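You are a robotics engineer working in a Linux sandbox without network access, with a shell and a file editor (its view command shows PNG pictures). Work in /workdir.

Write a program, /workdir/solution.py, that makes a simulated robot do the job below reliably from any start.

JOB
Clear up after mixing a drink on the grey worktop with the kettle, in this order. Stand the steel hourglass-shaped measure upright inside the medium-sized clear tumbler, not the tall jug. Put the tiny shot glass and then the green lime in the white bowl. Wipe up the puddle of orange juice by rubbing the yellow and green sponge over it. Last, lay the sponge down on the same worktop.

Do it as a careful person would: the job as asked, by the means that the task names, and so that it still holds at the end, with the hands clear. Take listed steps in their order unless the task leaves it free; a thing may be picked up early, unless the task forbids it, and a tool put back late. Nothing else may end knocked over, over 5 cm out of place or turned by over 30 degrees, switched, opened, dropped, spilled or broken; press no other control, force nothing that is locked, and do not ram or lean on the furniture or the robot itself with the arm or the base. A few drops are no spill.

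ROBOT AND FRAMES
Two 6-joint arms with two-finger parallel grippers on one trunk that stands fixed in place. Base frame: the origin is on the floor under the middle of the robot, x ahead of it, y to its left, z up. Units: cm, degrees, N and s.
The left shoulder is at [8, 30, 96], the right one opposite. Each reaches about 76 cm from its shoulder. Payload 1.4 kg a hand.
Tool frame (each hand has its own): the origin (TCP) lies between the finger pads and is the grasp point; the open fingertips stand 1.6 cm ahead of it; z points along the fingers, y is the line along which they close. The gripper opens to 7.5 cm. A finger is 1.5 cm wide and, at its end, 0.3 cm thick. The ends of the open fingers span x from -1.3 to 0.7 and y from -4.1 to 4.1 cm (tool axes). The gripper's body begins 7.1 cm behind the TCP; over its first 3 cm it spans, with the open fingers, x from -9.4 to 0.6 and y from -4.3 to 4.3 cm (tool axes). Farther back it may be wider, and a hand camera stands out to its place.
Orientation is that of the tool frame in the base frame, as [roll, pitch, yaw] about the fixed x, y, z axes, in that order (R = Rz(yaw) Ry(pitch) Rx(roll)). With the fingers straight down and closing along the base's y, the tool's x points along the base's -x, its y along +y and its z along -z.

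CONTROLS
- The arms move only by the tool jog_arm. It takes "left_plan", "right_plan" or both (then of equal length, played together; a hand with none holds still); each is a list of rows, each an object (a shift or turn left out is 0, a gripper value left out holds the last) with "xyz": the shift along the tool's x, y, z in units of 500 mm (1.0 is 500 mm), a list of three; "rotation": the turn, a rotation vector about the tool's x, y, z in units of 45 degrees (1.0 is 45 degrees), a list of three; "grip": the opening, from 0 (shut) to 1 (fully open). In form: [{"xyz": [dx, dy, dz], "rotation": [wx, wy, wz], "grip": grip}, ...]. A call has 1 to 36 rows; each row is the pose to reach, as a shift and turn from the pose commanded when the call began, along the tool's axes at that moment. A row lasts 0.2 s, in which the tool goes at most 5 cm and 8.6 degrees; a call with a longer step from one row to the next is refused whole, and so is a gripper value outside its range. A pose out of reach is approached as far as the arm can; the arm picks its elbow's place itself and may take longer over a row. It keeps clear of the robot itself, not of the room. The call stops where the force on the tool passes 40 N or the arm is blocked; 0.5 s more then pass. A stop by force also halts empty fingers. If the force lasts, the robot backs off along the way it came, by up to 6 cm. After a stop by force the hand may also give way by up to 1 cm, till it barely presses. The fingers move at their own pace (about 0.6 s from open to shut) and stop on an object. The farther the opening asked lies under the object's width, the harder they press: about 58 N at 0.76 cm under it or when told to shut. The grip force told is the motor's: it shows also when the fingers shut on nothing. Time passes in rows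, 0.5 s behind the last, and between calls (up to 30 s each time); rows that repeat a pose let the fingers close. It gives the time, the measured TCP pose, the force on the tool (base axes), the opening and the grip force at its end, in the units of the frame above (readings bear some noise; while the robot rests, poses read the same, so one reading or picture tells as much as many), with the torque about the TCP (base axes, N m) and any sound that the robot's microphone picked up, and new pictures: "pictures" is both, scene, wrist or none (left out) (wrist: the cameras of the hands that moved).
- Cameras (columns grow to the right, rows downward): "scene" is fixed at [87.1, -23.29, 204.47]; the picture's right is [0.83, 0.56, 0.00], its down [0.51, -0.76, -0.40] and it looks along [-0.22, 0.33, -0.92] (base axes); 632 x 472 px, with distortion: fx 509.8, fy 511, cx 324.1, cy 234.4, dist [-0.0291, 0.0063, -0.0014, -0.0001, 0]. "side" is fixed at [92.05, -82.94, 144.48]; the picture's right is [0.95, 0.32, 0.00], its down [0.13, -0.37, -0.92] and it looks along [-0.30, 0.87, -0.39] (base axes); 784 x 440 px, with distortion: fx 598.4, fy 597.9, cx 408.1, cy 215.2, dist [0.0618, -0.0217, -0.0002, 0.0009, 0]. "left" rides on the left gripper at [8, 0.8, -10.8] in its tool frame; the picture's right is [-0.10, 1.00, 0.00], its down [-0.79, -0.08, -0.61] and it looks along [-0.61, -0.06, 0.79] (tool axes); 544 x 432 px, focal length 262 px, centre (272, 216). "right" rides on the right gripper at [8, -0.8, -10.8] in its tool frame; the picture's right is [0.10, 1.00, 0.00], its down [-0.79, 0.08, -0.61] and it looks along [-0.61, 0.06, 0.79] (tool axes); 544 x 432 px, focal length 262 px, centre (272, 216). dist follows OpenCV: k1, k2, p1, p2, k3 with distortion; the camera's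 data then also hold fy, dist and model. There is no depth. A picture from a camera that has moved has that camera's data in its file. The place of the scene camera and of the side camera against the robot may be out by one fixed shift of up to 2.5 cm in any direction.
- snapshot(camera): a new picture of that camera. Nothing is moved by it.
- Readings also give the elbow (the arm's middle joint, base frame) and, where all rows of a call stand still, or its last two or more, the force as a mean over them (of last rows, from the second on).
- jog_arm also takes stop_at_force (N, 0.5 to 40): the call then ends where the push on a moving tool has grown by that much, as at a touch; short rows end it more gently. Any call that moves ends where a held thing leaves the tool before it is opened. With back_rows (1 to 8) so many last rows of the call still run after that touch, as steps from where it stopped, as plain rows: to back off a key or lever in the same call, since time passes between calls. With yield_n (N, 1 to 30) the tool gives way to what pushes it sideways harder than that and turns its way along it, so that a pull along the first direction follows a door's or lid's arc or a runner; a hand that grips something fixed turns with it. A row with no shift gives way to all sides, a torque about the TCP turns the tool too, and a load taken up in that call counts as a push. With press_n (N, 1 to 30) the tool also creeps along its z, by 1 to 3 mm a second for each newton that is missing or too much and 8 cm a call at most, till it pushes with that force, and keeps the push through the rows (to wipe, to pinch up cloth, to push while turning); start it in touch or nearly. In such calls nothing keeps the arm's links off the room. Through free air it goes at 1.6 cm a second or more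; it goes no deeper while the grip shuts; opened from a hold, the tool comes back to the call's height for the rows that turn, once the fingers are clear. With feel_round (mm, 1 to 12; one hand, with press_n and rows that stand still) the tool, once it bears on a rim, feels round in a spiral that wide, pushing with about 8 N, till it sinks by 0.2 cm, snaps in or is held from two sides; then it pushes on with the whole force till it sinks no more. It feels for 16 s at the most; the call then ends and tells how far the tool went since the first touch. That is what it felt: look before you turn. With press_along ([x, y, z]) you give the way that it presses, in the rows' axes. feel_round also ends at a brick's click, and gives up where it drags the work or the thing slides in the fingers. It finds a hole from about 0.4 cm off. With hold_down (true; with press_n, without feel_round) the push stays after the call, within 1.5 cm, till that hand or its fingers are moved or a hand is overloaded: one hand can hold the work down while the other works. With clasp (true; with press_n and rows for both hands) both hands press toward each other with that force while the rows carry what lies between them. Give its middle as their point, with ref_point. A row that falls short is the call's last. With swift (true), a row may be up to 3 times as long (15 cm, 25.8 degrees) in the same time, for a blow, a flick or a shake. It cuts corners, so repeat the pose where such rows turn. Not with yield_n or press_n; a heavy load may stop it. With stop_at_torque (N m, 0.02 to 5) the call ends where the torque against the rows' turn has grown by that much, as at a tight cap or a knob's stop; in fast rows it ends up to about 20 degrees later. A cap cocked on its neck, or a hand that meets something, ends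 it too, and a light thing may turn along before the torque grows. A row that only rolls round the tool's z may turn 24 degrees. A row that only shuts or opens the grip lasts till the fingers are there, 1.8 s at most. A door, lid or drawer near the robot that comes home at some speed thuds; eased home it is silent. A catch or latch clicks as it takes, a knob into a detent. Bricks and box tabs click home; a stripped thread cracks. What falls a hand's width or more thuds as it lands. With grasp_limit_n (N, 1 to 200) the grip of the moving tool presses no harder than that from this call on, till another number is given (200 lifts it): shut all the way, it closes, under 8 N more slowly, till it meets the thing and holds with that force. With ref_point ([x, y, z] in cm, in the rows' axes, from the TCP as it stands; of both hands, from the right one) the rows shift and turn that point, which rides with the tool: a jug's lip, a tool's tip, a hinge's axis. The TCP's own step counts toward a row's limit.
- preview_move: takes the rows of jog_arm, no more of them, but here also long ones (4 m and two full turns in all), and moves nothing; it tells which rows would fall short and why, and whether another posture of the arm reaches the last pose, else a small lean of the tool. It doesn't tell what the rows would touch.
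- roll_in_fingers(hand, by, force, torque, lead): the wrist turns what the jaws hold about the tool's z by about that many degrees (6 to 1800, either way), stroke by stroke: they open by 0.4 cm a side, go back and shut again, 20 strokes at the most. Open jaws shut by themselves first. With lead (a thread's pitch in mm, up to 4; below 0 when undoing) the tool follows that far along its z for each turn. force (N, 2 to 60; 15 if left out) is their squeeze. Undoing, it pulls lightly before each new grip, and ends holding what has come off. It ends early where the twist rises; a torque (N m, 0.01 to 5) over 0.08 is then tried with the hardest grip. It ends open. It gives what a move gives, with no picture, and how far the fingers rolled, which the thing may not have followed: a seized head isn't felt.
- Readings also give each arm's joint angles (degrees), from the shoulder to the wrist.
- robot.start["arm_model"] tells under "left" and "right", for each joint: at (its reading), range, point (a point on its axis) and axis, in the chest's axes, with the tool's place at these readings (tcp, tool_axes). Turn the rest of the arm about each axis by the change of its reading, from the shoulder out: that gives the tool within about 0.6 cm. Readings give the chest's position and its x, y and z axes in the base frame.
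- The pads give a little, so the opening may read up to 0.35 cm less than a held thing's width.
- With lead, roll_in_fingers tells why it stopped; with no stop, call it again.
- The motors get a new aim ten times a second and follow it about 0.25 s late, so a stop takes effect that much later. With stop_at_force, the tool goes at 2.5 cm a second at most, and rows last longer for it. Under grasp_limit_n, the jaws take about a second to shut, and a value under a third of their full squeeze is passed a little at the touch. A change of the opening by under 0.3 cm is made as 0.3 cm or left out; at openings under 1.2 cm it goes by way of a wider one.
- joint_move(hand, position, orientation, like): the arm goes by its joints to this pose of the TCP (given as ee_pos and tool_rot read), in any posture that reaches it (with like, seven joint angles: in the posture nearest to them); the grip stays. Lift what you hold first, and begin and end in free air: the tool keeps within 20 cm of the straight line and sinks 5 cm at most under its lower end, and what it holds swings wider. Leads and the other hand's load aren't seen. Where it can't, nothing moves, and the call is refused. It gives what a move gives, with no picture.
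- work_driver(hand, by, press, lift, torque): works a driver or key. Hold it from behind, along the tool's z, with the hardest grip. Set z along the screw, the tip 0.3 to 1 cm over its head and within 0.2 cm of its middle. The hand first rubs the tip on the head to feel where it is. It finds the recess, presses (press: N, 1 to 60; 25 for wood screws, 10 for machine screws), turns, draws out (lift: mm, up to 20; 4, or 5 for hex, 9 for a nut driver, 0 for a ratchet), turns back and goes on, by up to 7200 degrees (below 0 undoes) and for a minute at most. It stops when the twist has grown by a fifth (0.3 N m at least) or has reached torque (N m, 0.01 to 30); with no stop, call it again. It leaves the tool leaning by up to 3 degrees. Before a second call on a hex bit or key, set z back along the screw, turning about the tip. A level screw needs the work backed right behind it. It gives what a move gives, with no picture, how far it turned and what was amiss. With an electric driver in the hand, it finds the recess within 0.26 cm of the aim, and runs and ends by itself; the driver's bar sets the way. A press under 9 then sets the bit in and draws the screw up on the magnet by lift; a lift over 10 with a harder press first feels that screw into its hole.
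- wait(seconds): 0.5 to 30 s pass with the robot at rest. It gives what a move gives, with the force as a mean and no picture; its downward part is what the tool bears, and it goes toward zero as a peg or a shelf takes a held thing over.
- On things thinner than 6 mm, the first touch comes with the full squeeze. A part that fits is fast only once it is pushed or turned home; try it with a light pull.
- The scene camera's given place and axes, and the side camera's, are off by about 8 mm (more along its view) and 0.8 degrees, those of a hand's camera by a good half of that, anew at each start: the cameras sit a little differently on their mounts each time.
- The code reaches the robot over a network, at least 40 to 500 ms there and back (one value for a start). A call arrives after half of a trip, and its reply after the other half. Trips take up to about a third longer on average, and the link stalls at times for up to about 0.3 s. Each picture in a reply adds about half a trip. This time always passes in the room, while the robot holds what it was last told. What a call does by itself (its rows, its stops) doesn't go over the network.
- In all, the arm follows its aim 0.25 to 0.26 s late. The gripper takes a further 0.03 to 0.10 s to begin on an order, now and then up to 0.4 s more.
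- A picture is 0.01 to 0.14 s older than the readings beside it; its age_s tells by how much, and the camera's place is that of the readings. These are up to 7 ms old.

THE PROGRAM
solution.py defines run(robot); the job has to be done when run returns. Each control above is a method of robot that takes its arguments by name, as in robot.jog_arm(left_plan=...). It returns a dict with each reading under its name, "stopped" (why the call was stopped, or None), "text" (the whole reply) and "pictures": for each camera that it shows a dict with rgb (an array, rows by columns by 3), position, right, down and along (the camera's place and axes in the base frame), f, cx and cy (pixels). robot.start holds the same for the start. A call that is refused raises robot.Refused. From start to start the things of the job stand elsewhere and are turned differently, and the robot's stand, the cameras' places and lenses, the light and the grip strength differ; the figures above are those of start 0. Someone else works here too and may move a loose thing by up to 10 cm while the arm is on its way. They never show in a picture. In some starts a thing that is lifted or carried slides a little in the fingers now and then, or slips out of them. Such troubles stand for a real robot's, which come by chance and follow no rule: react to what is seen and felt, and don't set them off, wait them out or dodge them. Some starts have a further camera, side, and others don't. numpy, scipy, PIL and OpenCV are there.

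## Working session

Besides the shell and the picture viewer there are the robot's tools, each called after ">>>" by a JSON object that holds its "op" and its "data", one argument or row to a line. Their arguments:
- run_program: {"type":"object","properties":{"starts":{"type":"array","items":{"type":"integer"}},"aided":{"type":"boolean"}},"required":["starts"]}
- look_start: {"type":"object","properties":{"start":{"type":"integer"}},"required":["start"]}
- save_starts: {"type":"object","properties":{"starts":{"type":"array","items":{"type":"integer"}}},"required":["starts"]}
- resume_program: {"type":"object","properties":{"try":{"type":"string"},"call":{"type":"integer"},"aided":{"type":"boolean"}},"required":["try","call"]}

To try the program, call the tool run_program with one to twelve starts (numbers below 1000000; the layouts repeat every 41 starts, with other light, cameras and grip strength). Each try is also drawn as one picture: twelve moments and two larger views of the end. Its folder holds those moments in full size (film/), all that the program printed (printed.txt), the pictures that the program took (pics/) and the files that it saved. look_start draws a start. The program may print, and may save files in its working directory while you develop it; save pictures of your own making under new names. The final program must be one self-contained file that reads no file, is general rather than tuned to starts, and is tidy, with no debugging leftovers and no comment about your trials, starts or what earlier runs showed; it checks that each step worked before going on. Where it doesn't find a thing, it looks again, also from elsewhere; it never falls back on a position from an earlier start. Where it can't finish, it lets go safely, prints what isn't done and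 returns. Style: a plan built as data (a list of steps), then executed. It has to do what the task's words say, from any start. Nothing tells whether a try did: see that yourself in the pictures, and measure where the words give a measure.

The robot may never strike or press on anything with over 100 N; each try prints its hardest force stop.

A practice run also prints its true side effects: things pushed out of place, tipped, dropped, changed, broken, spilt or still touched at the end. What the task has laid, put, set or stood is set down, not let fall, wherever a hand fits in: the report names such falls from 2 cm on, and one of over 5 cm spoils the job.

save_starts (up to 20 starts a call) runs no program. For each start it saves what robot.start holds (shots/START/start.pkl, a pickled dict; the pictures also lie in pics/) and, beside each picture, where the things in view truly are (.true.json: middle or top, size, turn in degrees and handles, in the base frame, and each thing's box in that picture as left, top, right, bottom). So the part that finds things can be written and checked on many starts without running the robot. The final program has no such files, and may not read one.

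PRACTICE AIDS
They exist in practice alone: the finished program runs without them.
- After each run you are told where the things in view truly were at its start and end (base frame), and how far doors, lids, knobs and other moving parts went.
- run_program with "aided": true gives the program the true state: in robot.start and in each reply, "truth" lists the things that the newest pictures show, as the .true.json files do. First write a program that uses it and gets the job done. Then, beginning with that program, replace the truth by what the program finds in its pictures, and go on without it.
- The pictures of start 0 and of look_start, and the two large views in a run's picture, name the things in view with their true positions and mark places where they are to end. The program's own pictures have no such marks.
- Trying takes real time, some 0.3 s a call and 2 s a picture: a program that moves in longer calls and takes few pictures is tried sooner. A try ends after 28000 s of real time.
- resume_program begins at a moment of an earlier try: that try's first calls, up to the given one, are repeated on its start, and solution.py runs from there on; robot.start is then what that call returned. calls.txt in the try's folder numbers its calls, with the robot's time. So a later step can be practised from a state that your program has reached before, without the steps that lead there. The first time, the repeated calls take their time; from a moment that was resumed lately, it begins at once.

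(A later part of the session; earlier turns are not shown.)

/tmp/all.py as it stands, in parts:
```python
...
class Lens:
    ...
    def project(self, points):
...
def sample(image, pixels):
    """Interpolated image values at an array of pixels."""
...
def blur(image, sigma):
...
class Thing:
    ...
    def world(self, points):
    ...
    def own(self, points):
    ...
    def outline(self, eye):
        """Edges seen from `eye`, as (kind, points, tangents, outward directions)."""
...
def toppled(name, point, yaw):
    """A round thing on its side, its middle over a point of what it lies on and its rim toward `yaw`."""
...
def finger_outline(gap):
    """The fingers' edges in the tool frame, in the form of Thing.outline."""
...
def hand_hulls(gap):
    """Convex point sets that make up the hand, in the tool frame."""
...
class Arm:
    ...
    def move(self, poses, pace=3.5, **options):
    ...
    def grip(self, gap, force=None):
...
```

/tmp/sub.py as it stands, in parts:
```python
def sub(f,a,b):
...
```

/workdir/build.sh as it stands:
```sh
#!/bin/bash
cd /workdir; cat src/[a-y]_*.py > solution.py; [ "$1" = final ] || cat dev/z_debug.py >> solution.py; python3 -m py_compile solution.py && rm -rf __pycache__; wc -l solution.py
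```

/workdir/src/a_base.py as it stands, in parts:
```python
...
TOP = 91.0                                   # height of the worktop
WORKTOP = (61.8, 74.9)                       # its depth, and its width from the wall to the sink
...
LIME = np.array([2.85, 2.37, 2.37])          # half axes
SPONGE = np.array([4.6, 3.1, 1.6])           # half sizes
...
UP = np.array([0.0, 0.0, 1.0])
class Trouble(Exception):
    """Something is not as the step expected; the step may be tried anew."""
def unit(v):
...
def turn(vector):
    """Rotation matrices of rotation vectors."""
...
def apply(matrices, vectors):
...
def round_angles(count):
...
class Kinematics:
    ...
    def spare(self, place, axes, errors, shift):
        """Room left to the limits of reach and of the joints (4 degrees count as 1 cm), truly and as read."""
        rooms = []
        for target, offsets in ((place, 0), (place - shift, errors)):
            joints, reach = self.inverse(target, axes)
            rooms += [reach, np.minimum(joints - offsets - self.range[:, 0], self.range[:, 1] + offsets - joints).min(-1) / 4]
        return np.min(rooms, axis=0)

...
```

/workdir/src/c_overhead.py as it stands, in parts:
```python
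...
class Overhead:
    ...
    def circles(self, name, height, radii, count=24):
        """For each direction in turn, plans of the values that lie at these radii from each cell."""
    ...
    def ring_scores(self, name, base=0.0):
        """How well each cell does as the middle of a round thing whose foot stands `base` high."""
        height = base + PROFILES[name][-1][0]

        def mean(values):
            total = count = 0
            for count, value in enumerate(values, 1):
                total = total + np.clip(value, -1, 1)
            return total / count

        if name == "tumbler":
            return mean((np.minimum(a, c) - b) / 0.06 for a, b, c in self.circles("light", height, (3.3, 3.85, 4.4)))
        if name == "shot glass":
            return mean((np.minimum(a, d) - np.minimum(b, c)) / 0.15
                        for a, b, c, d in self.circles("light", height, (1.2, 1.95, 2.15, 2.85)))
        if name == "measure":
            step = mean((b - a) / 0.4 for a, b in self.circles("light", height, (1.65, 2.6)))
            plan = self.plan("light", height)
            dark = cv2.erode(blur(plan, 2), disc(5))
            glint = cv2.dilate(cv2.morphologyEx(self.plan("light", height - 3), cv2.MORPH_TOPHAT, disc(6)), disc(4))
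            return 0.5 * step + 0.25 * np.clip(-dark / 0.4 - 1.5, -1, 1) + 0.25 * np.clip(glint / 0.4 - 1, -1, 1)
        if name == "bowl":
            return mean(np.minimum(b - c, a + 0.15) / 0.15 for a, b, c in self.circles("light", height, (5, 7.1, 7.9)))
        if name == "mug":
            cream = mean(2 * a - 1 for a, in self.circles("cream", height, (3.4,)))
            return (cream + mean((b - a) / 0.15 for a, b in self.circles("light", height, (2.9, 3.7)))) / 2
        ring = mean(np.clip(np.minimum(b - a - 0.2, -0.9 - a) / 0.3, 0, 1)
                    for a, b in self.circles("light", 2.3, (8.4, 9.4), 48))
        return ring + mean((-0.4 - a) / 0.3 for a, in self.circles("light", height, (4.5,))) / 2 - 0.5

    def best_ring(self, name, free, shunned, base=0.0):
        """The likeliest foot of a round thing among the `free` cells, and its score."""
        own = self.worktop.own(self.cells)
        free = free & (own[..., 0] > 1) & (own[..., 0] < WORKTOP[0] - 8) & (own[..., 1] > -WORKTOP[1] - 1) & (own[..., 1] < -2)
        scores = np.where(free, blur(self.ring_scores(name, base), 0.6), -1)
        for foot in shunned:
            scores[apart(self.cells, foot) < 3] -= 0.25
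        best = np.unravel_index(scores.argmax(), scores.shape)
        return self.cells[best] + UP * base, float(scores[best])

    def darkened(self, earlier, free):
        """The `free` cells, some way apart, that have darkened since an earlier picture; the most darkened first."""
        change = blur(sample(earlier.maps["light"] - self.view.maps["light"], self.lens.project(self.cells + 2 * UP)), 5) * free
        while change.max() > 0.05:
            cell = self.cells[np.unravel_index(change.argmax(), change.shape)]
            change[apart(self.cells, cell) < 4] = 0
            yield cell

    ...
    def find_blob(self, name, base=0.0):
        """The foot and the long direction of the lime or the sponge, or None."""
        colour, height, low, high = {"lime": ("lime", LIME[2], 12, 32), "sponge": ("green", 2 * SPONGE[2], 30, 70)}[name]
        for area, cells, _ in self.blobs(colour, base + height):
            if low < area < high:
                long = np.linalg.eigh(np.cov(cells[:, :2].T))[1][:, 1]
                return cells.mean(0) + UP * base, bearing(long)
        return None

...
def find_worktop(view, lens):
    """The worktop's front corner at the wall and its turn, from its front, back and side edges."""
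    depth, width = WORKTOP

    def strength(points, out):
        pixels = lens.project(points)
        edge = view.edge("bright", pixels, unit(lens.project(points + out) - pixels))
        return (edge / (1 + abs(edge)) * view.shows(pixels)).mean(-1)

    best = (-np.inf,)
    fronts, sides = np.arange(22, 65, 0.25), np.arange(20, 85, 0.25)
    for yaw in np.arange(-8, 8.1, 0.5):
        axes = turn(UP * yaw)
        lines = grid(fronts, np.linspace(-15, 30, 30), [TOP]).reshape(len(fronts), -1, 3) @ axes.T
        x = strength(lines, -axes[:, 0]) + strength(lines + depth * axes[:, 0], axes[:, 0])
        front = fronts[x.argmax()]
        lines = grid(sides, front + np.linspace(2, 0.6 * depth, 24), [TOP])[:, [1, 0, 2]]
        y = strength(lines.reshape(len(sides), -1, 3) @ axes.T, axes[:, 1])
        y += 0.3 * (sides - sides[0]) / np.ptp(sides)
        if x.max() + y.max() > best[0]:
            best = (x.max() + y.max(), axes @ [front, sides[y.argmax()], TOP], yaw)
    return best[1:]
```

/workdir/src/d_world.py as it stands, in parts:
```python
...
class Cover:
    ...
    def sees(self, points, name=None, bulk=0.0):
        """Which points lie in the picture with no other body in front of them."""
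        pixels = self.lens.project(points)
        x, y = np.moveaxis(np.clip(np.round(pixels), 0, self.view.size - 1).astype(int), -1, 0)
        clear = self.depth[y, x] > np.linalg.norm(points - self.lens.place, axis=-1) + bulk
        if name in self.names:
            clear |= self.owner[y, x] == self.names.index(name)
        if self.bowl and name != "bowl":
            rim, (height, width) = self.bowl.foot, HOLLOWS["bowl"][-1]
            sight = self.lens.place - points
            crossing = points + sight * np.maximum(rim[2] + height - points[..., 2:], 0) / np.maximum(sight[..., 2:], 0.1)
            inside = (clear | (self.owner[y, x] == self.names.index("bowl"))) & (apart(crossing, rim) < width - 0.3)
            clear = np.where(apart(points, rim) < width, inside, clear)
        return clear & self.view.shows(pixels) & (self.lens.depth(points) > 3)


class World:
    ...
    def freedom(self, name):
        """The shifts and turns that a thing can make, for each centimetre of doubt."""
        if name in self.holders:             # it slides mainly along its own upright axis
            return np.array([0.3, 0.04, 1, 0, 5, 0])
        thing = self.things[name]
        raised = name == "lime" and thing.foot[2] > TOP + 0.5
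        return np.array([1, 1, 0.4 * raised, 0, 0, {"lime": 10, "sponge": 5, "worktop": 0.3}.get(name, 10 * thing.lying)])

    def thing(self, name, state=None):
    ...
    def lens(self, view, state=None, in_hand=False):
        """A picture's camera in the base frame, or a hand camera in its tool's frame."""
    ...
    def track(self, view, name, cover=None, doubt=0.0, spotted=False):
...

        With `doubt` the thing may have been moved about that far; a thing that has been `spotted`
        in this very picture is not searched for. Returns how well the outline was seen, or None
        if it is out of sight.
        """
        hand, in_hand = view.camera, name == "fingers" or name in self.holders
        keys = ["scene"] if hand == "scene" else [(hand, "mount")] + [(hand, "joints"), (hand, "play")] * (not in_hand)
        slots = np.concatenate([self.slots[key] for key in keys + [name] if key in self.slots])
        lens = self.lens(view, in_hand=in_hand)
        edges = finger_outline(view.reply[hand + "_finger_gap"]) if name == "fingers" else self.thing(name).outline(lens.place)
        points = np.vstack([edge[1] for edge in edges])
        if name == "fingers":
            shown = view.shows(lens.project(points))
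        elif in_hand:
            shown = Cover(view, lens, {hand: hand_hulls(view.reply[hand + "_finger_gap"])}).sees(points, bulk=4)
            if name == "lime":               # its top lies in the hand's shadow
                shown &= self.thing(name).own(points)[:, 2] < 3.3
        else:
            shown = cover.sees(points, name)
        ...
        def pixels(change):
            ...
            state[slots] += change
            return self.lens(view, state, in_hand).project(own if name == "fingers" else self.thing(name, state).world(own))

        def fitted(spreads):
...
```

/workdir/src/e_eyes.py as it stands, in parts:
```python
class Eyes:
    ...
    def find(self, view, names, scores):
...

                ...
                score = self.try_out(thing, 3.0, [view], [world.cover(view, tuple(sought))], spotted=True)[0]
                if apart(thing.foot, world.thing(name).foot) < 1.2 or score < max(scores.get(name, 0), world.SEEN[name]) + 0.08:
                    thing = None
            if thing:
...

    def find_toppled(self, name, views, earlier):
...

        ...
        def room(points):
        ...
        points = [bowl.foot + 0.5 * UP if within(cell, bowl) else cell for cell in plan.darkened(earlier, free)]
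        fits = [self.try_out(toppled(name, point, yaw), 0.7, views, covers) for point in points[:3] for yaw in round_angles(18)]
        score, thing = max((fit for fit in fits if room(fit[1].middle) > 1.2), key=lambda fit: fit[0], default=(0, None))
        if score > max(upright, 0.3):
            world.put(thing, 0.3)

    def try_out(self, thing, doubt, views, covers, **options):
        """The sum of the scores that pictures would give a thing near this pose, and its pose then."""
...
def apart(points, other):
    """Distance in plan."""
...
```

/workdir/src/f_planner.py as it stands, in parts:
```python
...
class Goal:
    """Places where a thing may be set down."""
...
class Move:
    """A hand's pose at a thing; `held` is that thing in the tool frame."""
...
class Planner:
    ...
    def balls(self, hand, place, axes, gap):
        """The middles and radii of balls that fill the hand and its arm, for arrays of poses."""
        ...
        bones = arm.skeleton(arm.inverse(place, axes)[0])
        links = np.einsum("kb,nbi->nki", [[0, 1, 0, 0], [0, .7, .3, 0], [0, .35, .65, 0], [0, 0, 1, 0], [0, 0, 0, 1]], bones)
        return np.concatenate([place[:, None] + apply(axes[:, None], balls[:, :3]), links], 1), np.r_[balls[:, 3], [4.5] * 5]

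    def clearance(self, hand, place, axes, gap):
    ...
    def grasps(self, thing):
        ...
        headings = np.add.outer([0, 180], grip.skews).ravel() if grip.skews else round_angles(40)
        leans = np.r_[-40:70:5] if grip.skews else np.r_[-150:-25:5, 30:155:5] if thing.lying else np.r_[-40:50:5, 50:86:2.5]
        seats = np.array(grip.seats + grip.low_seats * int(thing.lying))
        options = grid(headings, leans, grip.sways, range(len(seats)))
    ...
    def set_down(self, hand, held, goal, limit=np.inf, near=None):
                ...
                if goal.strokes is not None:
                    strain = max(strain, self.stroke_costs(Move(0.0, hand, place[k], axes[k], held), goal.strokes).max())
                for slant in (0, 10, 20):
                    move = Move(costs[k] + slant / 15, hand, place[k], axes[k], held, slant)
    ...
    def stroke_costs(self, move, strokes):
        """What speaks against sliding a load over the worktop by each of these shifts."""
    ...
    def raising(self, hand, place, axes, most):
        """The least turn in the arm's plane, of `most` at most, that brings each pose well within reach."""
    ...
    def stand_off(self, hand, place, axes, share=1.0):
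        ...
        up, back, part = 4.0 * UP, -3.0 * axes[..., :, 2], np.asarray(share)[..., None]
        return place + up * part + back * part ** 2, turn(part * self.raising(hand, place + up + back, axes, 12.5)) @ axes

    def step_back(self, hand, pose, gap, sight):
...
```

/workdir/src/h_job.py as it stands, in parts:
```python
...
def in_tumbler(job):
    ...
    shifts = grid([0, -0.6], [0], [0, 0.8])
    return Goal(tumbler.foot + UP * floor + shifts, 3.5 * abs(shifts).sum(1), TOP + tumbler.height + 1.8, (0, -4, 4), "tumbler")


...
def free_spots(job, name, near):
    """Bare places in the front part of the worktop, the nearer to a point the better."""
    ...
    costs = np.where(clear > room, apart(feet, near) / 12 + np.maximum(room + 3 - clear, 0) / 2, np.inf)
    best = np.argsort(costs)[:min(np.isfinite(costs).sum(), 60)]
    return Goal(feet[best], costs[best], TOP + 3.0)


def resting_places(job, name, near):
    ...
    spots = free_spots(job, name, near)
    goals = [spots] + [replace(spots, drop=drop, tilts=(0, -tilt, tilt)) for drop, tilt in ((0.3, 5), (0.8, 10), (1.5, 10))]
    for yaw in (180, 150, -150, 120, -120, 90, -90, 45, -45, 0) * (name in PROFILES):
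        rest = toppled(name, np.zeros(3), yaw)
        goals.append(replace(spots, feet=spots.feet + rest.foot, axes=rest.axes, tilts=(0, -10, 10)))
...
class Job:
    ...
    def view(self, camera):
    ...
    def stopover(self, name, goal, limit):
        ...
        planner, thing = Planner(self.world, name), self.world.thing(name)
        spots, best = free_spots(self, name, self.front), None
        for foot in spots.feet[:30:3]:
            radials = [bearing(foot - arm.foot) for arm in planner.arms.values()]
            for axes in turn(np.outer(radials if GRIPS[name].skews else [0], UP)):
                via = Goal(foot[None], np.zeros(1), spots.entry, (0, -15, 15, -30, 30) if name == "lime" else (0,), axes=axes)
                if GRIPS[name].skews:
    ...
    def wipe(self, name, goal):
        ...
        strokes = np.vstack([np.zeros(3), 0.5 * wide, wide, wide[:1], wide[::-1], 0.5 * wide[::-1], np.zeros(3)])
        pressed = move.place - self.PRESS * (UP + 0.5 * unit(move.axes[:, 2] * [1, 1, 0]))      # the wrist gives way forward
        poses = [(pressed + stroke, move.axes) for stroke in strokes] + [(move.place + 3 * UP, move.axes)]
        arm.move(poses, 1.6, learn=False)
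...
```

```bash
cd /tmp; rm -rf src_028; cp -r /workdir/src src_028; cat > ed1.py <<'E'
from sub import sub
sub('a_base.py','''            rooms += [reach, np.minimum(joints - offsets - self.range[:, 0], self.range[:, 1] + offsets - joints).min(-1) / 4]
''','''            low, high = self.range.T + offsets
            rooms += [reach, np.minimum(joints - low, high - joints).min(-1) / 4]
''')
sub('c_overhead.py','''            return mean(np.minimum(b - c, a + 0.15) / 0.15 for a, b, c in self.circles("light", height, (5, 7.1, 7.9)))
''','''            return mean(np.minimum(b - c, a + 0.15) / 0.15 for a, b, c in self.circles("light", height, (5, 7.1, 7.9)))
''')
sub('c_overhead.py','''        own = self.worktop.own(self.cells)
        free = free & (own[..., 0] > 1) & (own[..., 0] < WORKTOP[0] - 8) & (own[..., 1] > -WORKTOP[1] - 1) & (own[..., 1] < -2)
''','''        x, y, _ = np.moveaxis(self.worktop.own(self.cells), -1, 0)
        free = free & (x > 1) & (x < WORKTOP[0] - 8) & (y > -WORKTOP[1] - 1) & (y < -2)
''')
sub('c_overhead.py','''        change = blur(sample(earlier.maps["light"] - self.view.maps["light"], self.lens.project(self.cells + 2 * UP)), 5) * free
''','''        pixels = self.lens.project(self.cells + 2 * UP)
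        change = blur(sample(earlier.maps["light"] - self.view.maps["light"], pixels), 5) * free
''')
sub('c_overhead.py','''        colour, height, low, high = {"lime": ("lime", LIME[2], 12, 32), "sponge": ("green", 2 * SPONGE[2], 30, 70)}[name]
''','''        colour, height, low, high = {"lime": ("lime", LIME[2], 12, 32),
                                     "sponge": ("green", 2 * SPONGE[2], 30, 70)}[name]
''')
sub('c_overhead.py','''    depth, width = WORKTOP

    def strength''','''    depth = WORKTOP[0]

    def strength''')
sub('d_world.py','''            crossing = points + sight * np.maximum(rim[2] + height - points[..., 2:], 0) / np.maximum(sight[..., 2:], 0.1)
''','''            below = np.maximum(rim[2] + height - points[..., 2:], 0)
            crossing = points + sight * below / np.maximum(sight[..., 2:], 0.1)
''')
sub('d_world.py','''        return np.array([1, 1, 0.4 * raised, 0, 0, {"lime": 10, "sponge": 5, "worktop": 0.3}.get(name, 10 * thing.lying)])
''','''        spin = {"lime": 10, "sponge": 5, "worktop": 0.3}.get(name, 10 * thing.lying)
        return np.array([1, 1, 0.4 * raised, 0, 0, spin])
''')
sub('d_world.py','''        lens = self.lens(view, in_hand=in_hand)
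        edges = finger_outline(view.reply[hand + "_finger_gap"]) if name == "fingers" else self.thing(name).outline(lens.place)
''','''        lens, gap = self.lens(view, in_hand=in_hand), view.reply.get(hand + "_finger_gap")
        edges = finger_outline(gap) if name == "fingers" else self.thing(name).outline(lens.place)
''')
sub('d_world.py','''{hand: hand_hulls(view.reply[hand + "_finger_gap"])}).sees''','''{hand: hand_hulls(gap)}).sees''')
sub('d_world.py','''            return self.lens(view, state, in_hand).project(own if name == "fingers" else self.thing(name, state).world(own))
''','''            outline = own if name == "fingers" else self.thing(name, state).world(own)
            return self.lens(view, state, in_hand).project(outline)
''')
sub('e_eyes.py','''                if apart(thing.foot, world.thing(name).foot) < 1.2 or score < max(scores.get(name, 0), world.SEEN[name]) + 0.08:
''','''                needed = max(scores.get(name, 0), world.SEEN[name]) + 0.08
                if apart(thing.foot, world.thing(name).foot) < 1.2 or score < needed:
''')
sub('e_eyes.py','''        fits = [self.try_out(toppled(name, point, yaw), 0.7, views, covers) for point in points[:3] for yaw in round_angles(18)]
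        score, thing = max((fit for fit in fits if room(fit[1].middle) > 1.2), key=lambda fit: fit[0], default=(0, None))
''','''        fits = [self.try_out(toppled(name, point, yaw), 0.7, views, covers)
                for point in points[:3] for yaw in round_angles(18)]
        fits = [fit for fit in fits if room(fit[1].middle) > 1.2]
        score, thing = max(fits, key=lambda fit: fit[0], default=(0, None))
''')
sub('f_planner.py','''        links = np.einsum("kb,nbi->nki", [[0, 1, 0, 0], [0, .7, .3, 0], [0, .35, .65, 0], [0, 0, 1, 0], [0, 0, 0, 1]], bones)
        return np.concatenate([place[:, None] + apply(axes[:, None], balls[:, :3]), links], 1), np.r_[balls[:, 3], [4.5] * 5]
''','''        links = np.array([[0, 1, 0, 0], [0, 0.7, 0.3, 0], [0, 0.35, 0.65, 0], [0, 0, 1, 0], [0, 0, 0, 1]]) @ bones
        middles = np.concatenate([place[:, None] + apply(axes[:, None], balls[:, :3]), links], 1)
        return middles, np.r_[balls[:, 3], [4.5] * 5]
''')
sub('f_planner.py','''        leans = np.r_[-40:70:5] if grip.skews else np.r_[-150:-25:5, 30:155:5] if thing.lying else np.r_[-40:50:5, 50:86:2.5]
''','''        if grip.skews:
            leans = np.r_[-40:70:5]
        else:
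            leans = np.r_[-150:-25:5, 30:155:5] if thing.lying else np.r_[-40:50:5, 50:86:2.5]
''')
sub('f_planner.py','''                    strain = max(strain, self.stroke_costs(Move(0.0, hand, place[k], axes[k], held), goal.strokes).max())
''','''                    move = Move(0.0, hand, place[k], axes[k], held)
                    strain = max(strain, self.stroke_costs(move, goal.strokes).max())
''')
sub('f_planner.py','''        return place + up * part + back * part ** 2, turn(part * self.raising(hand, place + up + back, axes, 12.5)) @ axes
''','''        raising = self.raising(hand, place + up + back, axes, 12.5)
        return place + up * part + back * part ** 2, turn(part * raising) @ axes
''')
sub('h_job.py','''    return Goal(tumbler.foot + UP * floor + shifts, 3.5 * abs(shifts).sum(1), TOP + tumbler.height + 1.8, (0, -4, 4), "tumbler")
''','''    feet = tumbler.foot + UP * floor + shifts
    return Goal(feet, 3.5 * abs(shifts).sum(1), TOP + tumbler.height + 1.8, (0, -4, 4), "tumbler")
''')
sub('h_job.py','''    goals = [spots] + [replace(spots, drop=drop, tilts=(0, -tilt, tilt)) for drop, tilt in ((0.3, 5), (0.8, 10), (1.5, 10))]
''','''    goals = [spots] + [replace(spots, drop=drop, tilts=(0, -tilt, tilt))
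                       for drop, tilt in ((0.3, 5), (0.8, 10), (1.5, 10))]
''')
sub('h_job.py','''        spots, best = free_spots(self, name, self.front), None
''','''        spots, best = free_spots(self, name, self.front), None
        tilts = (0, -15, 15, -30, 30) if name == "lime" else (0,)
''')
sub('h_job.py','''spots.entry, (0, -15, 15, -30, 30) if name == "lime" else (0,), axes=axes)''','''spots.entry, tilts, axes=axes)''')
sub('h_job.py','''        pressed = move.place - self.PRESS * (UP + 0.5 * unit(move.axes[:, 2] * [1, 1, 0]))      # the wrist gives way forward
''','''        forward = unit(move.axes[:, 2] * [1, 1, 0])          # the way in which the wrist gives under the push
        pressed = move.place - self.PRESS * (UP + 0.5 * forward)
''')
sub('h_job.py','''    best = np.argsort(costs)[:min(np.isfinite(costs).sum(), 60)]
''','''    best = np.argsort(costs)[:min(np.isfinite(costs).sum(), 60)]
    if not len(best):
        raise Trouble(f"there is no bare spot for the {name}")
''')
E
python3 ed1.py; cd /workdir; awk 'length>120{print FILENAME": "FNR": "$0}' src/*.py; cd dev; python3 t_far2.py 2>&1 | tail -5
```

```text
shot right cost 6.7 lean 65 [55.92 -2.04 96.34] -> [72.25 -8.01 97.24] 4.5 lean 65.0 slant 10 foot [72.33 -7.97 91.9 ]
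0.9813318252563477
lime right cost 13.0 lean 50 [51.35 11.18 94.15] -> [ 68.26 -11.43  97.01] 10.3 lean 65.0 slant 0 foot [ 69.54 -11.78  94.11]
lime right cost 11.3 lean 40 [55.57 -3.12 94.24] -> [ 68.51 -10.72  97.02] 10.0 lean 55.0 slant 10 foot [ 69.72 -10.33  94.01]
sponge right cost 4.7 lean 50 [ 52.93 -15.67  93.4 ] -> [60.99 -0.69 93.4 ] 1.0 lean 50.0 slant 0 foot [60.99 -0.69 91.  ]
```

```bash
cd /workdir; ./build.sh
```

```text
2059 solution.py
```

>>> {"op": "run_program", "data": {
  "starts": [95,96,97,99,100,101,102,104,105,106,107,108]
}}

```text
start 95: the program ran to its end; ended at 249 s after 126 calls; force stops 0; side effects: none; picture: runs/030_start95/film.png
truly, at the start (base frame, cm): spirit measure middle [44.8, 13.2, 95.4], turned 153.0 degrees; tumbler top [68.0, 2.0, 92.5], turned -157.0 degrees; shot glass middle [55.0, 4.3, 94.0], turned -5.0 degrees; cereal bowl middle [58.9, -21.1, 94.4], turned -101.0 degrees; lime middle [45.2, 1.1, 93.4]; sponge middle [43.6, -28.6, 92.6]; left wet bar worktop top [65.8, 3.1, 91.0], turned -90.0 degrees; mug middle [48.0, 28.0, 95.7], turned -160.0 degrees; kettle switch middle [61.3, 20.3, 94.8], turned to 0.0 degrees (shut 0.0, open 14.0); top wet bar drawer middle [59.5, 8.8, 78.7], slid to 0.0 (shut 0.0, open 47.5); kettle base middle [71.0, 25.8, 92.1], turned -90.0 degrees; second wet bar drawer middle [59.5, 8.8, 64.1], slid to 0.0 (shut 0.0, open 47.5); kettle middle [71.0, 22.7, 102.4], turned -90.0 degrees; whisky tumbler middle [68.0, 2.0, 95.4], turned -157.0 degrees
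truly, at the end (base frame, cm): spirit measure middle [68.4, 1.9, 96.9], turned 144.0 degrees; tumbler top [68.0, 2.0, 92.5], turned -157.0 degrees; shot glass middle [57.1, -21.1, 94.8], turned -39.0 degrees; cereal bowl middle [58.9, -21.1, 94.4], turned -101.0 degrees; lime middle [61.7, -21.2, 94.6]; sponge middle [43.9, -25.8, 92.6]; left wet bar worktop top [65.8, 3.1, 91.0], turned -90.0 degrees; mug middle [48.0, 28.0, 95.7], turned -160.0 degrees; kettle switch middle [61.3, 20.3, 94.8], turned to 0.0 degrees (shut 0.0, open 14.0); kettle lid middle [71.1, 25.5, 112.5], turned to -0.0 degrees (shut 0.0, open 82.0)
truly, parts that move: kettle switch turns from 0 (shut) to 14 (open) degrees: 0 at the start, 0 to 0 on the way, 0 at the end; top wet bar drawer slides from 0 (shut) to 475 (open) mm: 0 at the start, 0 to 0 on the way, 0 at the end; second wet bar drawer slides from 0 (shut) to 475 (open) mm: 0 at the start, 0 to 0 on the way, 0 at the end; kettle lid turns from 0 (shut) to 82 (open) degrees: -0 at the start, -0 to -0 on the way, -0 at the end

start 96: the program ran to its end; ended at 325 s after 121 calls; force stops 0; side effects: none; picture: runs/030_start96/film.png
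truly, at the start (base frame, cm): spirit measure middle [42.9, 28.4, 95.4], turned -26.0 degrees; tumbler top [57.3, 26.1, 92.5], turned -178.0 degrees; shot glass middle [55.8, 14.6, 94.0], turned -2.0 degrees; cereal bowl middle [57.6, -4.0, 94.4], turned 0.0 degrees; lime middle [38.9, 15.5, 93.4]; sponge middle [43.1, -8.3, 92.6]; left wet bar worktop top [65.8, 18.1, 91.0], turned -90.0 degrees; mug middle [48.0, 43.0, 95.7], turned -160.0 degrees; whisky tumbler middle [57.3, 26.1, 95.4], turned -178.0 degrees; kettle switch middle [61.3, 35.3, 94.8], turned to 0.0 degrees (shut 0.0, open 14.0); top wet bar drawer middle [59.5, 23.8, 78.7], slid to 0.0 (shut 0.0, open 47.5); second wet bar drawer middle [59.5, 23.8, 64.1], slid to 0.0 (shut 0.0, open 47.5); kettle base middle [71.0, 40.8, 92.1], turned -90.0 degrees; kettle middle [71.0, 37.7, 102.4], turned -90.0 degrees
truly, at the end (base frame, cm): spirit measure middle [57.4, 26.2, 96.9], turned -27.0 degrees; tumbler top [57.3, 26.1, 92.5], turned -178.0 degrees; shot glass middle [56.5, -2.7, 94.9], turned -26.0 degrees; cereal bowl middle [57.7, -4.2, 94.4], turned 1.0 degrees; lime middle [59.7, -6.0, 94.5]; sponge middle [44.0, -11.4, 92.6]; left wet bar worktop top [65.8, 18.1, 91.0], turned -90.0 degrees; mug middle [48.0, 43.0, 95.7], turned -160.0 degrees; whisky tumbler middle [57.3, 26.1, 95.4], turned -178.0 degrees; kettle switch middle [61.3, 35.3, 94.8], turned to 0.0 degrees (shut 0.0, open 14.0)
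truly, parts that move: kettle switch turns from 0 (shut) to 14 (open) degrees: 0 at the start, 0 to 0 on the way, 0 at the end; top wet bar drawer slides from 0 (shut) to 475 (open) mm: 0 at the start, 0 to 0 on the way, 0 at the end; second wet bar drawer slides from 0 (shut) to 475 (open) mm: 0 at the start, 0 to 0 on the way, 0 at the end; kettle lid turns from 0 (shut) to 82 (open) degrees: -0 at the start, -0 to -0 on the way, -0 at the end

start 97: the program ran to its end; ended at 285 s after 128 calls; force stops 0; side effects: none; picture: runs/030_start97/film.png
truly, at the start (base frame, cm): spirit measure middle [46.7, 18.3, 95.4], turned 8.0 degrees; tumbler top [58.2, 10.1, 92.5], turned 111.0 degrees; shot glass middle [55.9, 0.4, 94.0], turned -72.0 degrees; cereal bowl middle [59.0, -15.0, 94.4], turned 0.0 degrees; lime middle [44.5, 8.3, 93.4]; sponge middle [42.1, -26.9, 92.6]; left wet bar worktop top [65.8, 8.1, 91.0], turned -90.0 degrees; mug middle [48.0, 33.0, 95.7], turned -160.0 degrees; kettle switch middle [61.3, 25.3, 94.8], turned to 0.0 degrees (shut 0.0, open 14.0); whisky tumbler middle [58.2, 10.1, 95.4], turned 111.0 degrees; top wet bar drawer middle [59.5, 13.8, 78.7], slid to 0.0 (shut 0.0, open 47.5); second wet bar drawer middle [59.5, 13.8, 64.1], slid to 0.0 (shut 0.0, open 47.5); kettle base middle [71.0, 30.8, 92.1], turned -90.0 degrees; kettle middle [71.0, 27.7, 102.4], turned -90.0 degrees
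truly, at the end (base frame, cm): spirit measure middle [58.1, 10.0, 96.9], turned 8.0 degrees; tumbler top [58.2, 10.1, 92.5], turned 111.0 degrees; shot glass middle [57.2, -15.0, 94.8], turned -94.0 degrees; cereal bowl middle [59.0, -15.0, 94.4], turned 0.0 degrees; lime middle [61.8, -15.3, 94.7]; sponge middle [44.0, -21.0, 92.6]; left wet bar worktop top [65.8, 8.1, 91.0], turned -90.0 degrees; mug middle [48.0, 33.0, 95.7], turned -160.0 degrees; kettle switch middle [61.3, 25.3, 94.8], turned to 0.0 degrees (shut 0.0, open 14.0); whisky tumbler middle [58.2, 10.1, 95.4], turned 111.0 degrees; kettle lid middle [71.1, 30.5, 112.5], turned to -0.0 degrees (shut 0.0, open 82.0)
truly, parts that move: kettle switch turns from 0 (shut) to 14 (open) degrees: 0 at the start, 0 to 0 on the way, 0 at the end; top wet bar drawer slides from 0 (shut) to 475 (open) mm: 0 at the start, 0 to 0 on the way, 0 at the end; second wet bar drawer slides from 0 (shut) to 475 (open) mm: 0 at the start, 0 to 0 on the way, 0 at the end; kettle lid turns from 0 (shut) to 82 (open) degrees: -0 at the start, -0 to -0 on the way, -0 at the end

start 99: the program ran to its end; ended at 275 s after 128 calls; force stops 0; side effects: none; picture: runs/030_start99/film.png
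truly, at the start (base frame, cm): spirit measure middle [53.5, -0.3, 95.4], turned 2.0 degrees; tumbler top [62.8, 4.6, 92.5], turned 137.0 degrees; shot glass middle [54.5, -7.2, 94.0], turned -5.0 degrees; cereal bowl middle [59.0, -20.0, 94.4], turned 0.0 degrees; lime middle [45.1, -0.5, 93.4]; sponge middle [42.3, -31.1, 92.6]; left wet bar worktop top [65.8, 3.1, 91.0], turned -90.0 degrees; mug middle [48.0, 28.0, 95.7], turned -160.0 degrees; kettle switch middle [61.3, 20.3, 94.8], turned to 0.0 degrees (shut 0.0, open 14.0); top wet bar drawer middle [59.5, 8.8, 78.7], slid to 0.0 (shut 0.0, open 47.5); whisky tumbler middle [62.8, 4.6, 95.4], turned 137.0 degrees; second wet bar drawer middle [59.5, 8.8, 64.1], slid to 0.0 (shut 0.0, open 47.5); kettle base middle [71.0, 25.8, 92.1], turned -90.0 degrees; kettle middle [71.0, 22.7, 102.4], turned -90.0 degrees
truly, at the end (base frame, cm): spirit measure middle [64.7, 3.6, 96.9], turned 1.0 degrees; tumbler top [63.9, 4.0, 92.5], turned 137.0 degrees; shot glass middle [57.0, -20.2, 94.9], turned -24.0 degrees; cereal bowl middle [59.0, -20.0, 94.4], turned 0.0 degrees; lime middle [61.7, -20.3, 94.7]; sponge middle [43.8, -26.0, 92.6]; left wet bar worktop top [65.8, 3.1, 91.0], turned -90.0 degrees; mug middle [48.0, 28.0, 95.7], turned -160.0 degrees; kettle switch middle [61.3, 20.3, 94.8], turned to 0.0 degrees (shut 0.0, open 14.0); kettle lid middle [71.1, 25.5, 112.5], turned to -0.0 degrees (shut 0.0, open 82.0)
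truly, parts that move: kettle switch turns from 0 (shut) to 14 (open) degrees: 0 at the start, 0 to 0 on the way, 0 at the end; top wet bar drawer slides from 0 (shut) to 475 (open) mm: 0 at the start, 0 to 0 on the way, 0 at the end; second wet bar drawer slides from 0 (shut) to 475 (open) mm: 0 at the start, 0 to 0 on the way, 0 at the end; kettle lid turns from 0 (shut) to 82 (open) degrees: -0 at the start, -0 to -0 on the way, -0 at the end

start 100: the program ran to its end; ended at 301 s after 122 calls; force stops 0; side effects: none; picture: runs/030_start100/film.png
truly, at the start (base frame, cm): spirit measure middle [55.9, 23.5, 95.4], turned 1.0 degrees; tumbler top [64.8, 9.9, 92.5], turned -24.0 degrees; shot glass middle [65.8, -0.7, 94.0], turned 50.0 degrees; cereal bowl middle [69.0, -15.0, 94.4], turned 0.0 degrees; lime middle [50.0, 6.8, 93.4]; sponge middle [54.5, -17.0, 92.6]; left wet bar worktop top [75.8, 8.1, 91.0], turned -90.0 degrees; mug middle [58.0, 33.0, 95.7], turned -160.0 degrees; whisky tumbler middle [64.8, 9.9, 95.4], turned -24.0 degrees; kettle switch middle [71.3, 25.3, 94.8], turned to 0.0 degrees (shut 0.0, open 14.0); top wet bar drawer middle [69.5, 13.8, 78.7], slid to 0.0 (shut 0.0, open 47.5); kettle base middle [81.0, 30.8, 92.1], turned -90.0 degrees; second wet bar drawer middle [69.5, 13.8, 64.1], slid to 0.0 (shut 0.0, open 47.5); kettle middle [81.0, 27.7, 102.4], turned -90.0 degrees
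truly, at the end (base frame, cm): spirit measure middle [65.2, 9.9, 96.9], turned -24.0 degrees; tumbler top [64.8, 9.9, 92.5], turned -24.0 degrees; shot glass middle [67.3, -16.1, 94.9], turned 71.0 degrees; cereal bowl middle [69.0, -15.0, 94.4], turned 0.0 degrees; lime middle [71.8, -14.3, 94.8]; sponge middle [53.9, -21.1, 92.6]; left wet bar worktop top [75.8, 8.1, 91.0], turned -90.0 degrees; mug middle [58.0, 33.0, 95.7], turned -160.0 degrees
truly, parts that move: kettle switch turns from 0 (shut) to 14 (open) degrees: 0 at the start, 0 to 0 on the way, 0 at the end; top wet bar drawer slides from 0 (shut) to 475 (open) mm: 0 at the start, 0 to 0 on the way, 0 at the end; second wet bar drawer slides from 0 (shut) to 475 (open) mm: 0 at the start, 0 to 0 on the way, 0 at the end; kettle lid turns from 0 (shut) to 82 (open) degrees: -0 at the start, -0 to -0 on the way, -0 at the end

start 101: the program ran to its end; ended at 293 s after 128 calls; force stops 0; side effects: none; picture: runs/030_start101/film.png
truly, at the start (base frame, cm): spirit measure middle [39.0, 23.0, 95.4], turned -103.0 degrees; tumbler top [67.5, 4.6, 92.5], turned -177.0 degrees; shot glass middle [56.9, 7.2, 94.0], turned -31.0 degrees; cereal bowl middle [59.0, -15.0, 94.4], turned 0.0 degrees; lime middle [43.2, 3.6, 93.4]; sponge middle [40.8, -19.4, 92.6]; left wet bar worktop top [65.8, 8.1, 91.0], turned -90.0 degrees; mug middle [48.0, 33.0, 95.7], turned -160.0 degrees; kettle switch middle [61.3, 25.3, 94.8], turned to 0.0 degrees (shut 0.0, open 14.0); top wet bar drawer middle [59.5, 13.8, 78.7], slid to 0.0 (shut 0.0, open 47.5); kettle base middle [71.0, 30.8, 92.1], turned -90.0 degrees; kettle middle [71.0, 27.7, 102.4], turned -90.0 degrees
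truly, at the end (base frame, cm): spirit measure middle [68.0, 5.0, 96.9], turned -122.0 degrees; tumbler top [67.5, 4.6, 92.5], turned -177.0 degrees; shot glass middle [60.9, -14.6, 94.9], turned -91.0 degrees; cereal bowl middle [59.0, -15.0, 94.4], turned 0.0 degrees; lime middle [56.2, -14.7, 94.6]; sponge middle [43.9, -21.1, 92.6]; left wet bar worktop top [65.8, 8.1, 91.0], turned -90.0 degrees; mug middle [48.0, 33.0, 95.7], turned -160.0 degrees; kettle switch middle [61.3, 25.3, 94.8], turned to 0.0 degrees (shut 0.0, open 14.0); kettle lid middle [71.1, 30.5, 112.5], turned to -0.0 degrees (shut 0.0, open 82.0)
truly, parts that move: kettle switch turns from 0 (shut) to 14 (open) degrees: 0 at the start, 0 to 0 on the way, 0 at the end; top wet bar drawer slides from 0 (shut) to 475 (open) mm: 0 at the start, 0 to 0 on the way, 0 at the end; kettle lid turns from 0 (shut) to 82 (open) degrees: -0 at the start, -0 to -0 on the way, -0 at the end; second wet bar drawer slides from 0 (shut) to 475 (open) mm: 0 at the start, 0 to 0 on the way, 0 at the end

start 102: the program ran to its end; ended at 277 s after 122 calls; force stops 0; side effects: none; picture: runs/030_start102/film.png
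truly, at the start (base frame, cm): spirit measure middle [41.6, 21.9, 95.4], turned 102.0 degrees; tumbler top [57.4, 15.0, 92.5], turned -6.0 degrees; shot glass middle [58.3, 3.7, 94.0], turned -72.0 degrees; cereal bowl middle [57.7, -13.7, 94.4], turned 89.0 degrees; lime middle [47.3, 6.9, 93.4]; sponge middle [40.1, -26.9, 92.6]; left wet bar worktop top [65.8, 8.1, 91.0], turned -90.0 degrees; mug middle [48.0, 33.0, 95.7], turned -160.0 degrees; whisky tumbler middle [57.4, 15.0, 95.4], turned -6.0 degrees; kettle switch middle [61.3, 25.3, 94.8], turned to 0.0 degrees (shut 0.0, open 14.0); top wet bar drawer middle [59.5, 13.8, 78.7], slid to 0.0 (shut 0.0, open 47.5); second wet bar drawer middle [59.5, 13.8, 64.1], slid to 0.0 (shut 0.0, open 47.5); kettle base middle [71.0, 30.8, 92.1], turned -90.0 degrees; kettle middle [71.0, 27.7, 102.4], turned -90.0 degrees
truly, at the end (base frame, cm): spirit measure middle [57.7, 14.8, 96.9], turned 93.0 degrees; tumbler top [57.4, 15.0, 92.5], turned -6.0 degrees; shot glass middle [59.6, -13.3, 94.9], turned -107.0 degrees; cereal bowl middle [57.7, -13.7, 94.4], turned 89.0 degrees; lime middle [55.0, -14.3, 94.5]; sponge middle [44.0, -21.1, 92.6]; left wet bar worktop top [65.8, 8.1, 91.0], turned -90.0 degrees; mug middle [48.0, 33.0, 95.7], turned -160.0 degrees; whisky tumbler middle [57.4, 15.0, 95.4], turned -6.0 degrees; kettle switch middle [61.3, 25.3, 94.8], turned to 0.0 degrees (shut 0.0, open 14.0); kettle lid middle [71.1, 30.5, 112.5], turned to -0.0 degrees (shut 0.0, open 82.0)
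truly, parts that move: kettle switch turns from 0 (shut) to 14 (open) degrees: 0 at the start, 0 to 0 on the way, 0 at the end; top wet bar drawer slides from 0 (shut) to 475 (open) mm: 0 at the start, 0 to 0 on the way, 0 at the end; second wet bar drawer slides from 0 (shut) to 475 (open) mm: 0 at the start, 0 to 0 on the way, 0 at the end; kettle lid turns from 0 (shut) to 82 (open) degrees: -0 at the start, -0 to -0 on the way, -0 at the end

start 104: the program ran to its end; ended at 279 s after 122 calls; force stops 0; side effects: none; picture: runs/030_start104/film.png
truly, at the start (base frame, cm): spirit measure middle [39.0, 27.0, 95.4], turned -117.0 degrees; tumbler top [56.4, 25.1, 92.5], turned -69.0 degrees; shot glass middle [67.3, 16.8, 94.0], turned -141.0 degrees; cereal bowl middle [60.4, -4.7, 94.4], turned 105.0 degrees; lime middle [53.0, 12.5, 93.4]; sponge middle [43.5, -15.7, 92.6]; left wet bar worktop top [65.8, 18.1, 91.0], turned -90.0 degrees; mug middle [48.0, 43.0, 95.7], turned -160.0 degrees; whisky tumbler middle [56.4, 25.1, 95.4], turned -69.0 degrees; kettle switch middle [61.3, 35.3, 94.8], turned to 0.0 degrees (shut 0.0, open 14.0); top wet bar drawer middle [59.5, 23.8, 78.7], slid to 0.0 (shut 0.0, open 47.5); second wet bar drawer middle [59.5, 23.8, 64.1], slid to 0.0 (shut 0.0, open 47.5); kettle base middle [71.0, 40.8, 92.1], turned -90.0 degrees; kettle middle [71.0, 37.7, 102.4], turned -90.0 degrees
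truly, at the end (base frame, cm): spirit measure middle [56.5, 24.9, 96.9], turned -117.0 degrees; tumbler top [56.4, 25.1, 92.5], turned -69.0 degrees; shot glass middle [59.0, -6.1, 94.9], turned 175.0 degrees; cereal bowl middle [60.4, -4.7, 94.4], turned 105.0 degrees; lime middle [62.3, -2.9, 94.5]; sponge middle [44.1, -10.8, 92.6]; left wet bar worktop top [65.8, 18.1, 91.0], turned -90.0 degrees; mug middle [48.0, 43.0, 95.7], turned -160.0 degrees; whisky tumbler middle [56.4, 25.1, 95.4], turned -69.0 degrees; kettle switch middle [61.3, 35.3, 94.8], turned to 0.0 degrees (shut 0.0, open 14.0)
truly, parts that move: kettle switch turns from 0 (shut) to 14 (open) degrees: 0 at the start, 0 to 0 on the way, 0 at the end; top wet bar drawer slides from 0 (shut) to 475 (open) mm: 0 at the start, 0 to 0 on the way, 0 at the end; second wet bar drawer slides from 0 (shut) to 475 (open) mm: 0 at the start, 0 to 0 on the way, 0 at the end; kettle lid turns from 0 (shut) to 82 (open) degrees: -0 at the start, -0 to -0 on the way, -0 at the end

start 105: the program ran to its end; ended at 324 s after 133 calls; force stops 0; side effects: none; picture: runs/030_start105/film.png
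truly, at the start (base frame, cm): spirit measure middle [56.2, 16.1, 95.4], turned -92.0 degrees; tumbler top [64.2, 7.0, 92.5], turned -92.0 degrees; shot glass middle [54.2, 2.2, 94.0], turned -151.0 degrees; cereal bowl middle [59.0, -15.0, 94.4], turned 0.0 degrees; lime middle [45.2, 7.5, 93.4]; sponge middle [43.4, -22.2, 92.6]; left wet bar worktop top [65.8, 8.1, 91.0], turned -90.0 degrees; mug middle [48.0, 33.0, 95.7], turned -160.0 degrees; kettle switch middle [61.3, 25.3, 94.8], turned to 0.0 degrees (shut 0.0, open 14.0); top wet bar drawer middle [59.5, 13.8, 78.7], slid to 0.0 (shut 0.0, open 47.5); whisky tumbler middle [64.2, 7.0, 95.4], turned -92.0 degrees; second wet bar drawer middle [59.5, 13.8, 64.1], slid to 0.0 (shut 0.0, open 47.5); kettle base middle [71.0, 30.8, 92.1], turned -90.0 degrees; kettle middle [71.0, 27.7, 102.4], turned -90.0 degrees
truly, at the end (base frame, cm): spirit measure middle [64.5, 6.7, 96.9], turned -92.0 degrees; tumbler top [64.2, 6.9, 92.5], turned -92.0 degrees; shot glass middle [57.2, -15.2, 94.8], turned -174.0 degrees; cereal bowl middle [59.0, -15.0, 94.4], turned 0.0 degrees; lime middle [61.7, -13.7, 94.9]; sponge middle [43.9, -19.9, 92.6]; left wet bar worktop top [65.8, 8.1, 91.0], turned -90.0 degrees; mug middle [48.0, 33.0, 95.7], turned -160.0 degrees; kettle switch middle [61.3, 25.3, 94.8], turned to 0.0 degrees (shut 0.0, open 14.0); kettle lid middle [71.1, 30.5, 112.5], turned to -0.0 degrees (shut 0.0, open 82.0)
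truly, parts that move: kettle switch turns from 0 (shut) to 14 (open) degrees: 0 at the start, 0 to 0 on the way, 0 at the end; top wet bar drawer slides from 0 (shut) to 475 (open) mm: 0 at the start, 0 to 0 on the way, 0 at the end; second wet bar drawer slides from 0 (shut) to 475 (open) mm: 0 at the start, 0 to 0 on the way, 0 at the end; kettle lid turns from 0 (shut) to 82 (open) degrees: -0 at the start, -0 to -0 on the way, -0 at the end

start 106: the program ran to its end; ended at 326 s after 140 calls; force stops 0; side effects: none; picture: runs/030_start106/film.png
truly, at the start (base frame, cm): spirit measure middle [46.2, 22.7, 95.4], turned 171.0 degrees; tumbler top [68.3, 18.3, 92.5], turned -155.0 degrees; shot glass middle [53.0, 15.1, 94.0], turned 2.0 degrees; cereal bowl middle [59.6, -6.5, 94.4], turned 87.0 degrees; lime middle [37.7, 14.4, 93.4]; sponge middle [43.4, -11.0, 92.6]; left wet bar worktop top [65.8, 18.1, 91.0], turned -90.0 degrees; mug middle [48.0, 43.0, 95.7], turned -160.0 degrees; top wet bar drawer middle [59.5, 23.8, 78.7], slid to 0.0 (shut 0.0, open 47.5); kettle switch middle [61.3, 35.3, 94.8], turned to 0.0 degrees (shut 0.0, open 14.0); second wet bar drawer middle [59.5, 23.8, 64.1], slid to 0.0 (shut 0.0, open 47.5); whisky tumbler middle [68.3, 18.3, 95.4], turned -155.0 degrees; kettle base middle [71.0, 40.8, 92.1], turned -90.0 degrees; kettle middle [71.0, 37.7, 102.4], turned -90.0 degrees
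truly, at the end (base frame, cm): spirit measure middle [68.0, 18.2, 96.9], turned 171.0 degrees; tumbler top [68.3, 18.3, 92.5], turned -155.0 degrees; shot glass middle [58.2, -7.8, 94.9], turned 5.0 degrees; cereal bowl middle [59.6, -6.5, 94.4], turned 87.0 degrees; lime middle [62.2, -5.1, 94.8]; sponge middle [43.9, -10.9, 92.6]; left wet bar worktop top [65.8, 18.1, 91.0], turned -90.0 degrees; mug middle [48.0, 43.0, 95.7], turned -160.0 degrees; kettle switch middle [61.3, 35.3, 94.8], turned to 0.0 degrees (shut 0.0, open 14.0); kettle lid middle [71.1, 40.5, 112.5], turned to -0.0 degrees (shut 0.0, open 82.0)
truly, parts that move: top wet bar drawer slides from 0 (shut) to 475 (open) mm: 0 at the start, 0 to 0 on the way, 0 at the end; kettle switch turns from 0 (shut) to 14 (open) degrees: 0 at the start, 0 to 0 on the way, 0 at the end; second wet bar drawer slides from 0 (shut) to 475 (open) mm: 0 at the start, 0 to 0 on the way, 0 at the end; kettle lid turns from 0 (shut) to 82 (open) degrees: -0 at the start, -0 to -0 on the way, -0 at the end
put the shot glass in the bowl: the shot glass is not where it was

start 107: the program ran to its end; ended at 253 s after 123 calls; force stops 0; side effects: none; picture: runs/030_start107/film.png
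truly, at the start (base frame, cm): spirit measure middle [39.2, 22.4, 95.4], turned -113.0 degrees; tumbler top [56.0, 16.4, 92.5], turned 0.0 degrees; shot glass middle [57.3, 4.6, 94.0], turned 91.0 degrees; cereal bowl middle [59.9, -15.5, 94.4], turned -96.0 degrees; lime middle [46.4, 4.6, 93.4]; sponge middle [43.7, -26.8, 92.6]; left wet bar worktop top [65.8, 8.1, 91.0], turned -90.0 degrees; mug middle [48.0, 33.0, 95.7], turned -160.0 degrees; whisky tumbler middle [56.0, 16.4, 95.4], turned 0.0 degrees; kettle switch middle [61.3, 25.3, 94.8], turned to 0.0 degrees (shut 0.0, open 14.0); top wet bar drawer middle [59.5, 13.8, 78.7], slid to 0.0 (shut 0.0, open 47.5); kettle base middle [71.0, 30.8, 92.1], turned -90.0 degrees; kettle middle [71.0, 27.7, 102.4], turned -90.0 degrees
truly, at the end (base frame, cm): spirit measure middle [56.0, 16.2, 96.9], turned -123.0 degrees; tumbler top [56.0, 16.4, 92.5], turned 0.0 degrees; shot glass middle [61.7, -15.5, 94.8], turned 63.0 degrees; cereal bowl middle [59.9, -15.5, 94.4], turned -96.0 degrees; lime middle [57.1, -15.8, 94.6]; sponge middle [43.9, -21.0, 92.6]; left wet bar worktop top [65.8, 8.1, 91.0], turned -90.0 degrees; mug middle [48.0, 33.0, 95.7], turned -160.0 degrees; whisky tumbler middle [56.0, 16.4, 95.4], turned 0.0 degrees; kettle switch middle [61.3, 25.3, 94.8], turned to 0.0 degrees (shut 0.0, open 14.0); kettle lid middle [71.1, 30.5, 112.5], turned to -0.0 degrees (shut 0.0, open 82.0)
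truly, parts that move: kettle switch turns from 0 (shut) to 14 (open) degrees: 0 at the start, 0 to 0 on the way, 0 at the end; top wet bar drawer slides from 0 (shut) to 475 (open) mm: 0 at the start, 0 to 0 on the way, 0 at the end; kettle lid turns from 0 (shut) to 82 (open) degrees: -0 at the start, -0 to -0 on the way, -0 at the end; second wet bar drawer slides from 0 (shut) to 475 (open) mm: 0 at the start, 0 to 0 on the way, 0 at the end

start 108: the program ran to its end; ended at 269 s after 129 calls; force stops 0; side effects: none; picture: runs/030_start108/film.png
truly, at the start (base frame, cm): spirit measure middle [48.8, 21.4, 95.4], turned -130.0 degrees; tumbler top [63.7, 8.6, 92.5], turned 69.0 degrees; shot glass middle [54.2, 6.1, 94.0], turned -100.0 degrees; cereal bowl middle [59.4, -16.1, 94.4], turned 149.0 degrees; lime middle [37.1, 16.7, 93.4]; sponge middle [38.4, -28.9, 92.6]; left wet bar worktop top [65.8, 8.1, 91.0], turned -90.0 degrees; mug middle [48.0, 33.0, 95.7], turned -160.0 degrees; kettle switch middle [61.3, 25.3, 94.8], turned to 0.0 degrees (shut 0.0, open 14.0); whisky tumbler middle [63.7, 8.6, 95.4], turned 69.0 degrees; kettle middle [71.0, 27.7, 102.4], turned -90.0 degrees; top wet bar drawer middle [59.5, 13.8, 78.7], slid to 0.0 (shut 0.0, open 47.5); kettle lid middle [71.1, 30.5, 112.5], turned to -0.0 degrees (shut 0.0, open 82.0); kettle base middle [71.0, 30.8, 92.1], turned -90.0 degrees
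truly, at the end (base frame, cm): spirit measure middle [63.4, 8.4, 96.9], turned -140.0 degrees; tumbler top [63.7, 8.6, 92.5], turned 69.0 degrees; shot glass middle [57.3, -16.3, 94.9], turned -141.0 degrees; cereal bowl middle [59.4, -16.1, 94.4], turned 149.0 degrees; lime middle [62.1, -16.9, 94.8]; sponge middle [43.9, -21.2, 92.6]; left wet bar worktop top [65.8, 8.1, 91.0], turned -90.0 degrees; mug middle [48.0, 33.0, 95.7], turned -160.0 degrees; kettle switch middle [61.3, 25.3, 94.8], turned to 0.0 degrees (shut 0.0, open 14.0); kettle lid middle [71.1, 30.5, 112.5], turned to -0.0 degrees (shut 0.0, open 82.0)
truly, parts that move: kettle switch turns from 0 (shut) to 14 (open) degrees: 0 at the start, 0 to 0 on the way, 0 at the end; top wet bar drawer slides from 0 (shut) to 475 (open) mm: 0 at the start, 0 to 0 on the way, 0 at the end; kettle lid turns from 0 (shut) to 82 (open) degrees: -0 at the start, -0 to -0 on the way, -0 at the end; second wet bar drawer slides from 0 (shut) to 475 (open) mm: 0 at the start, 0 to 0 on the way, 0 at the end
```

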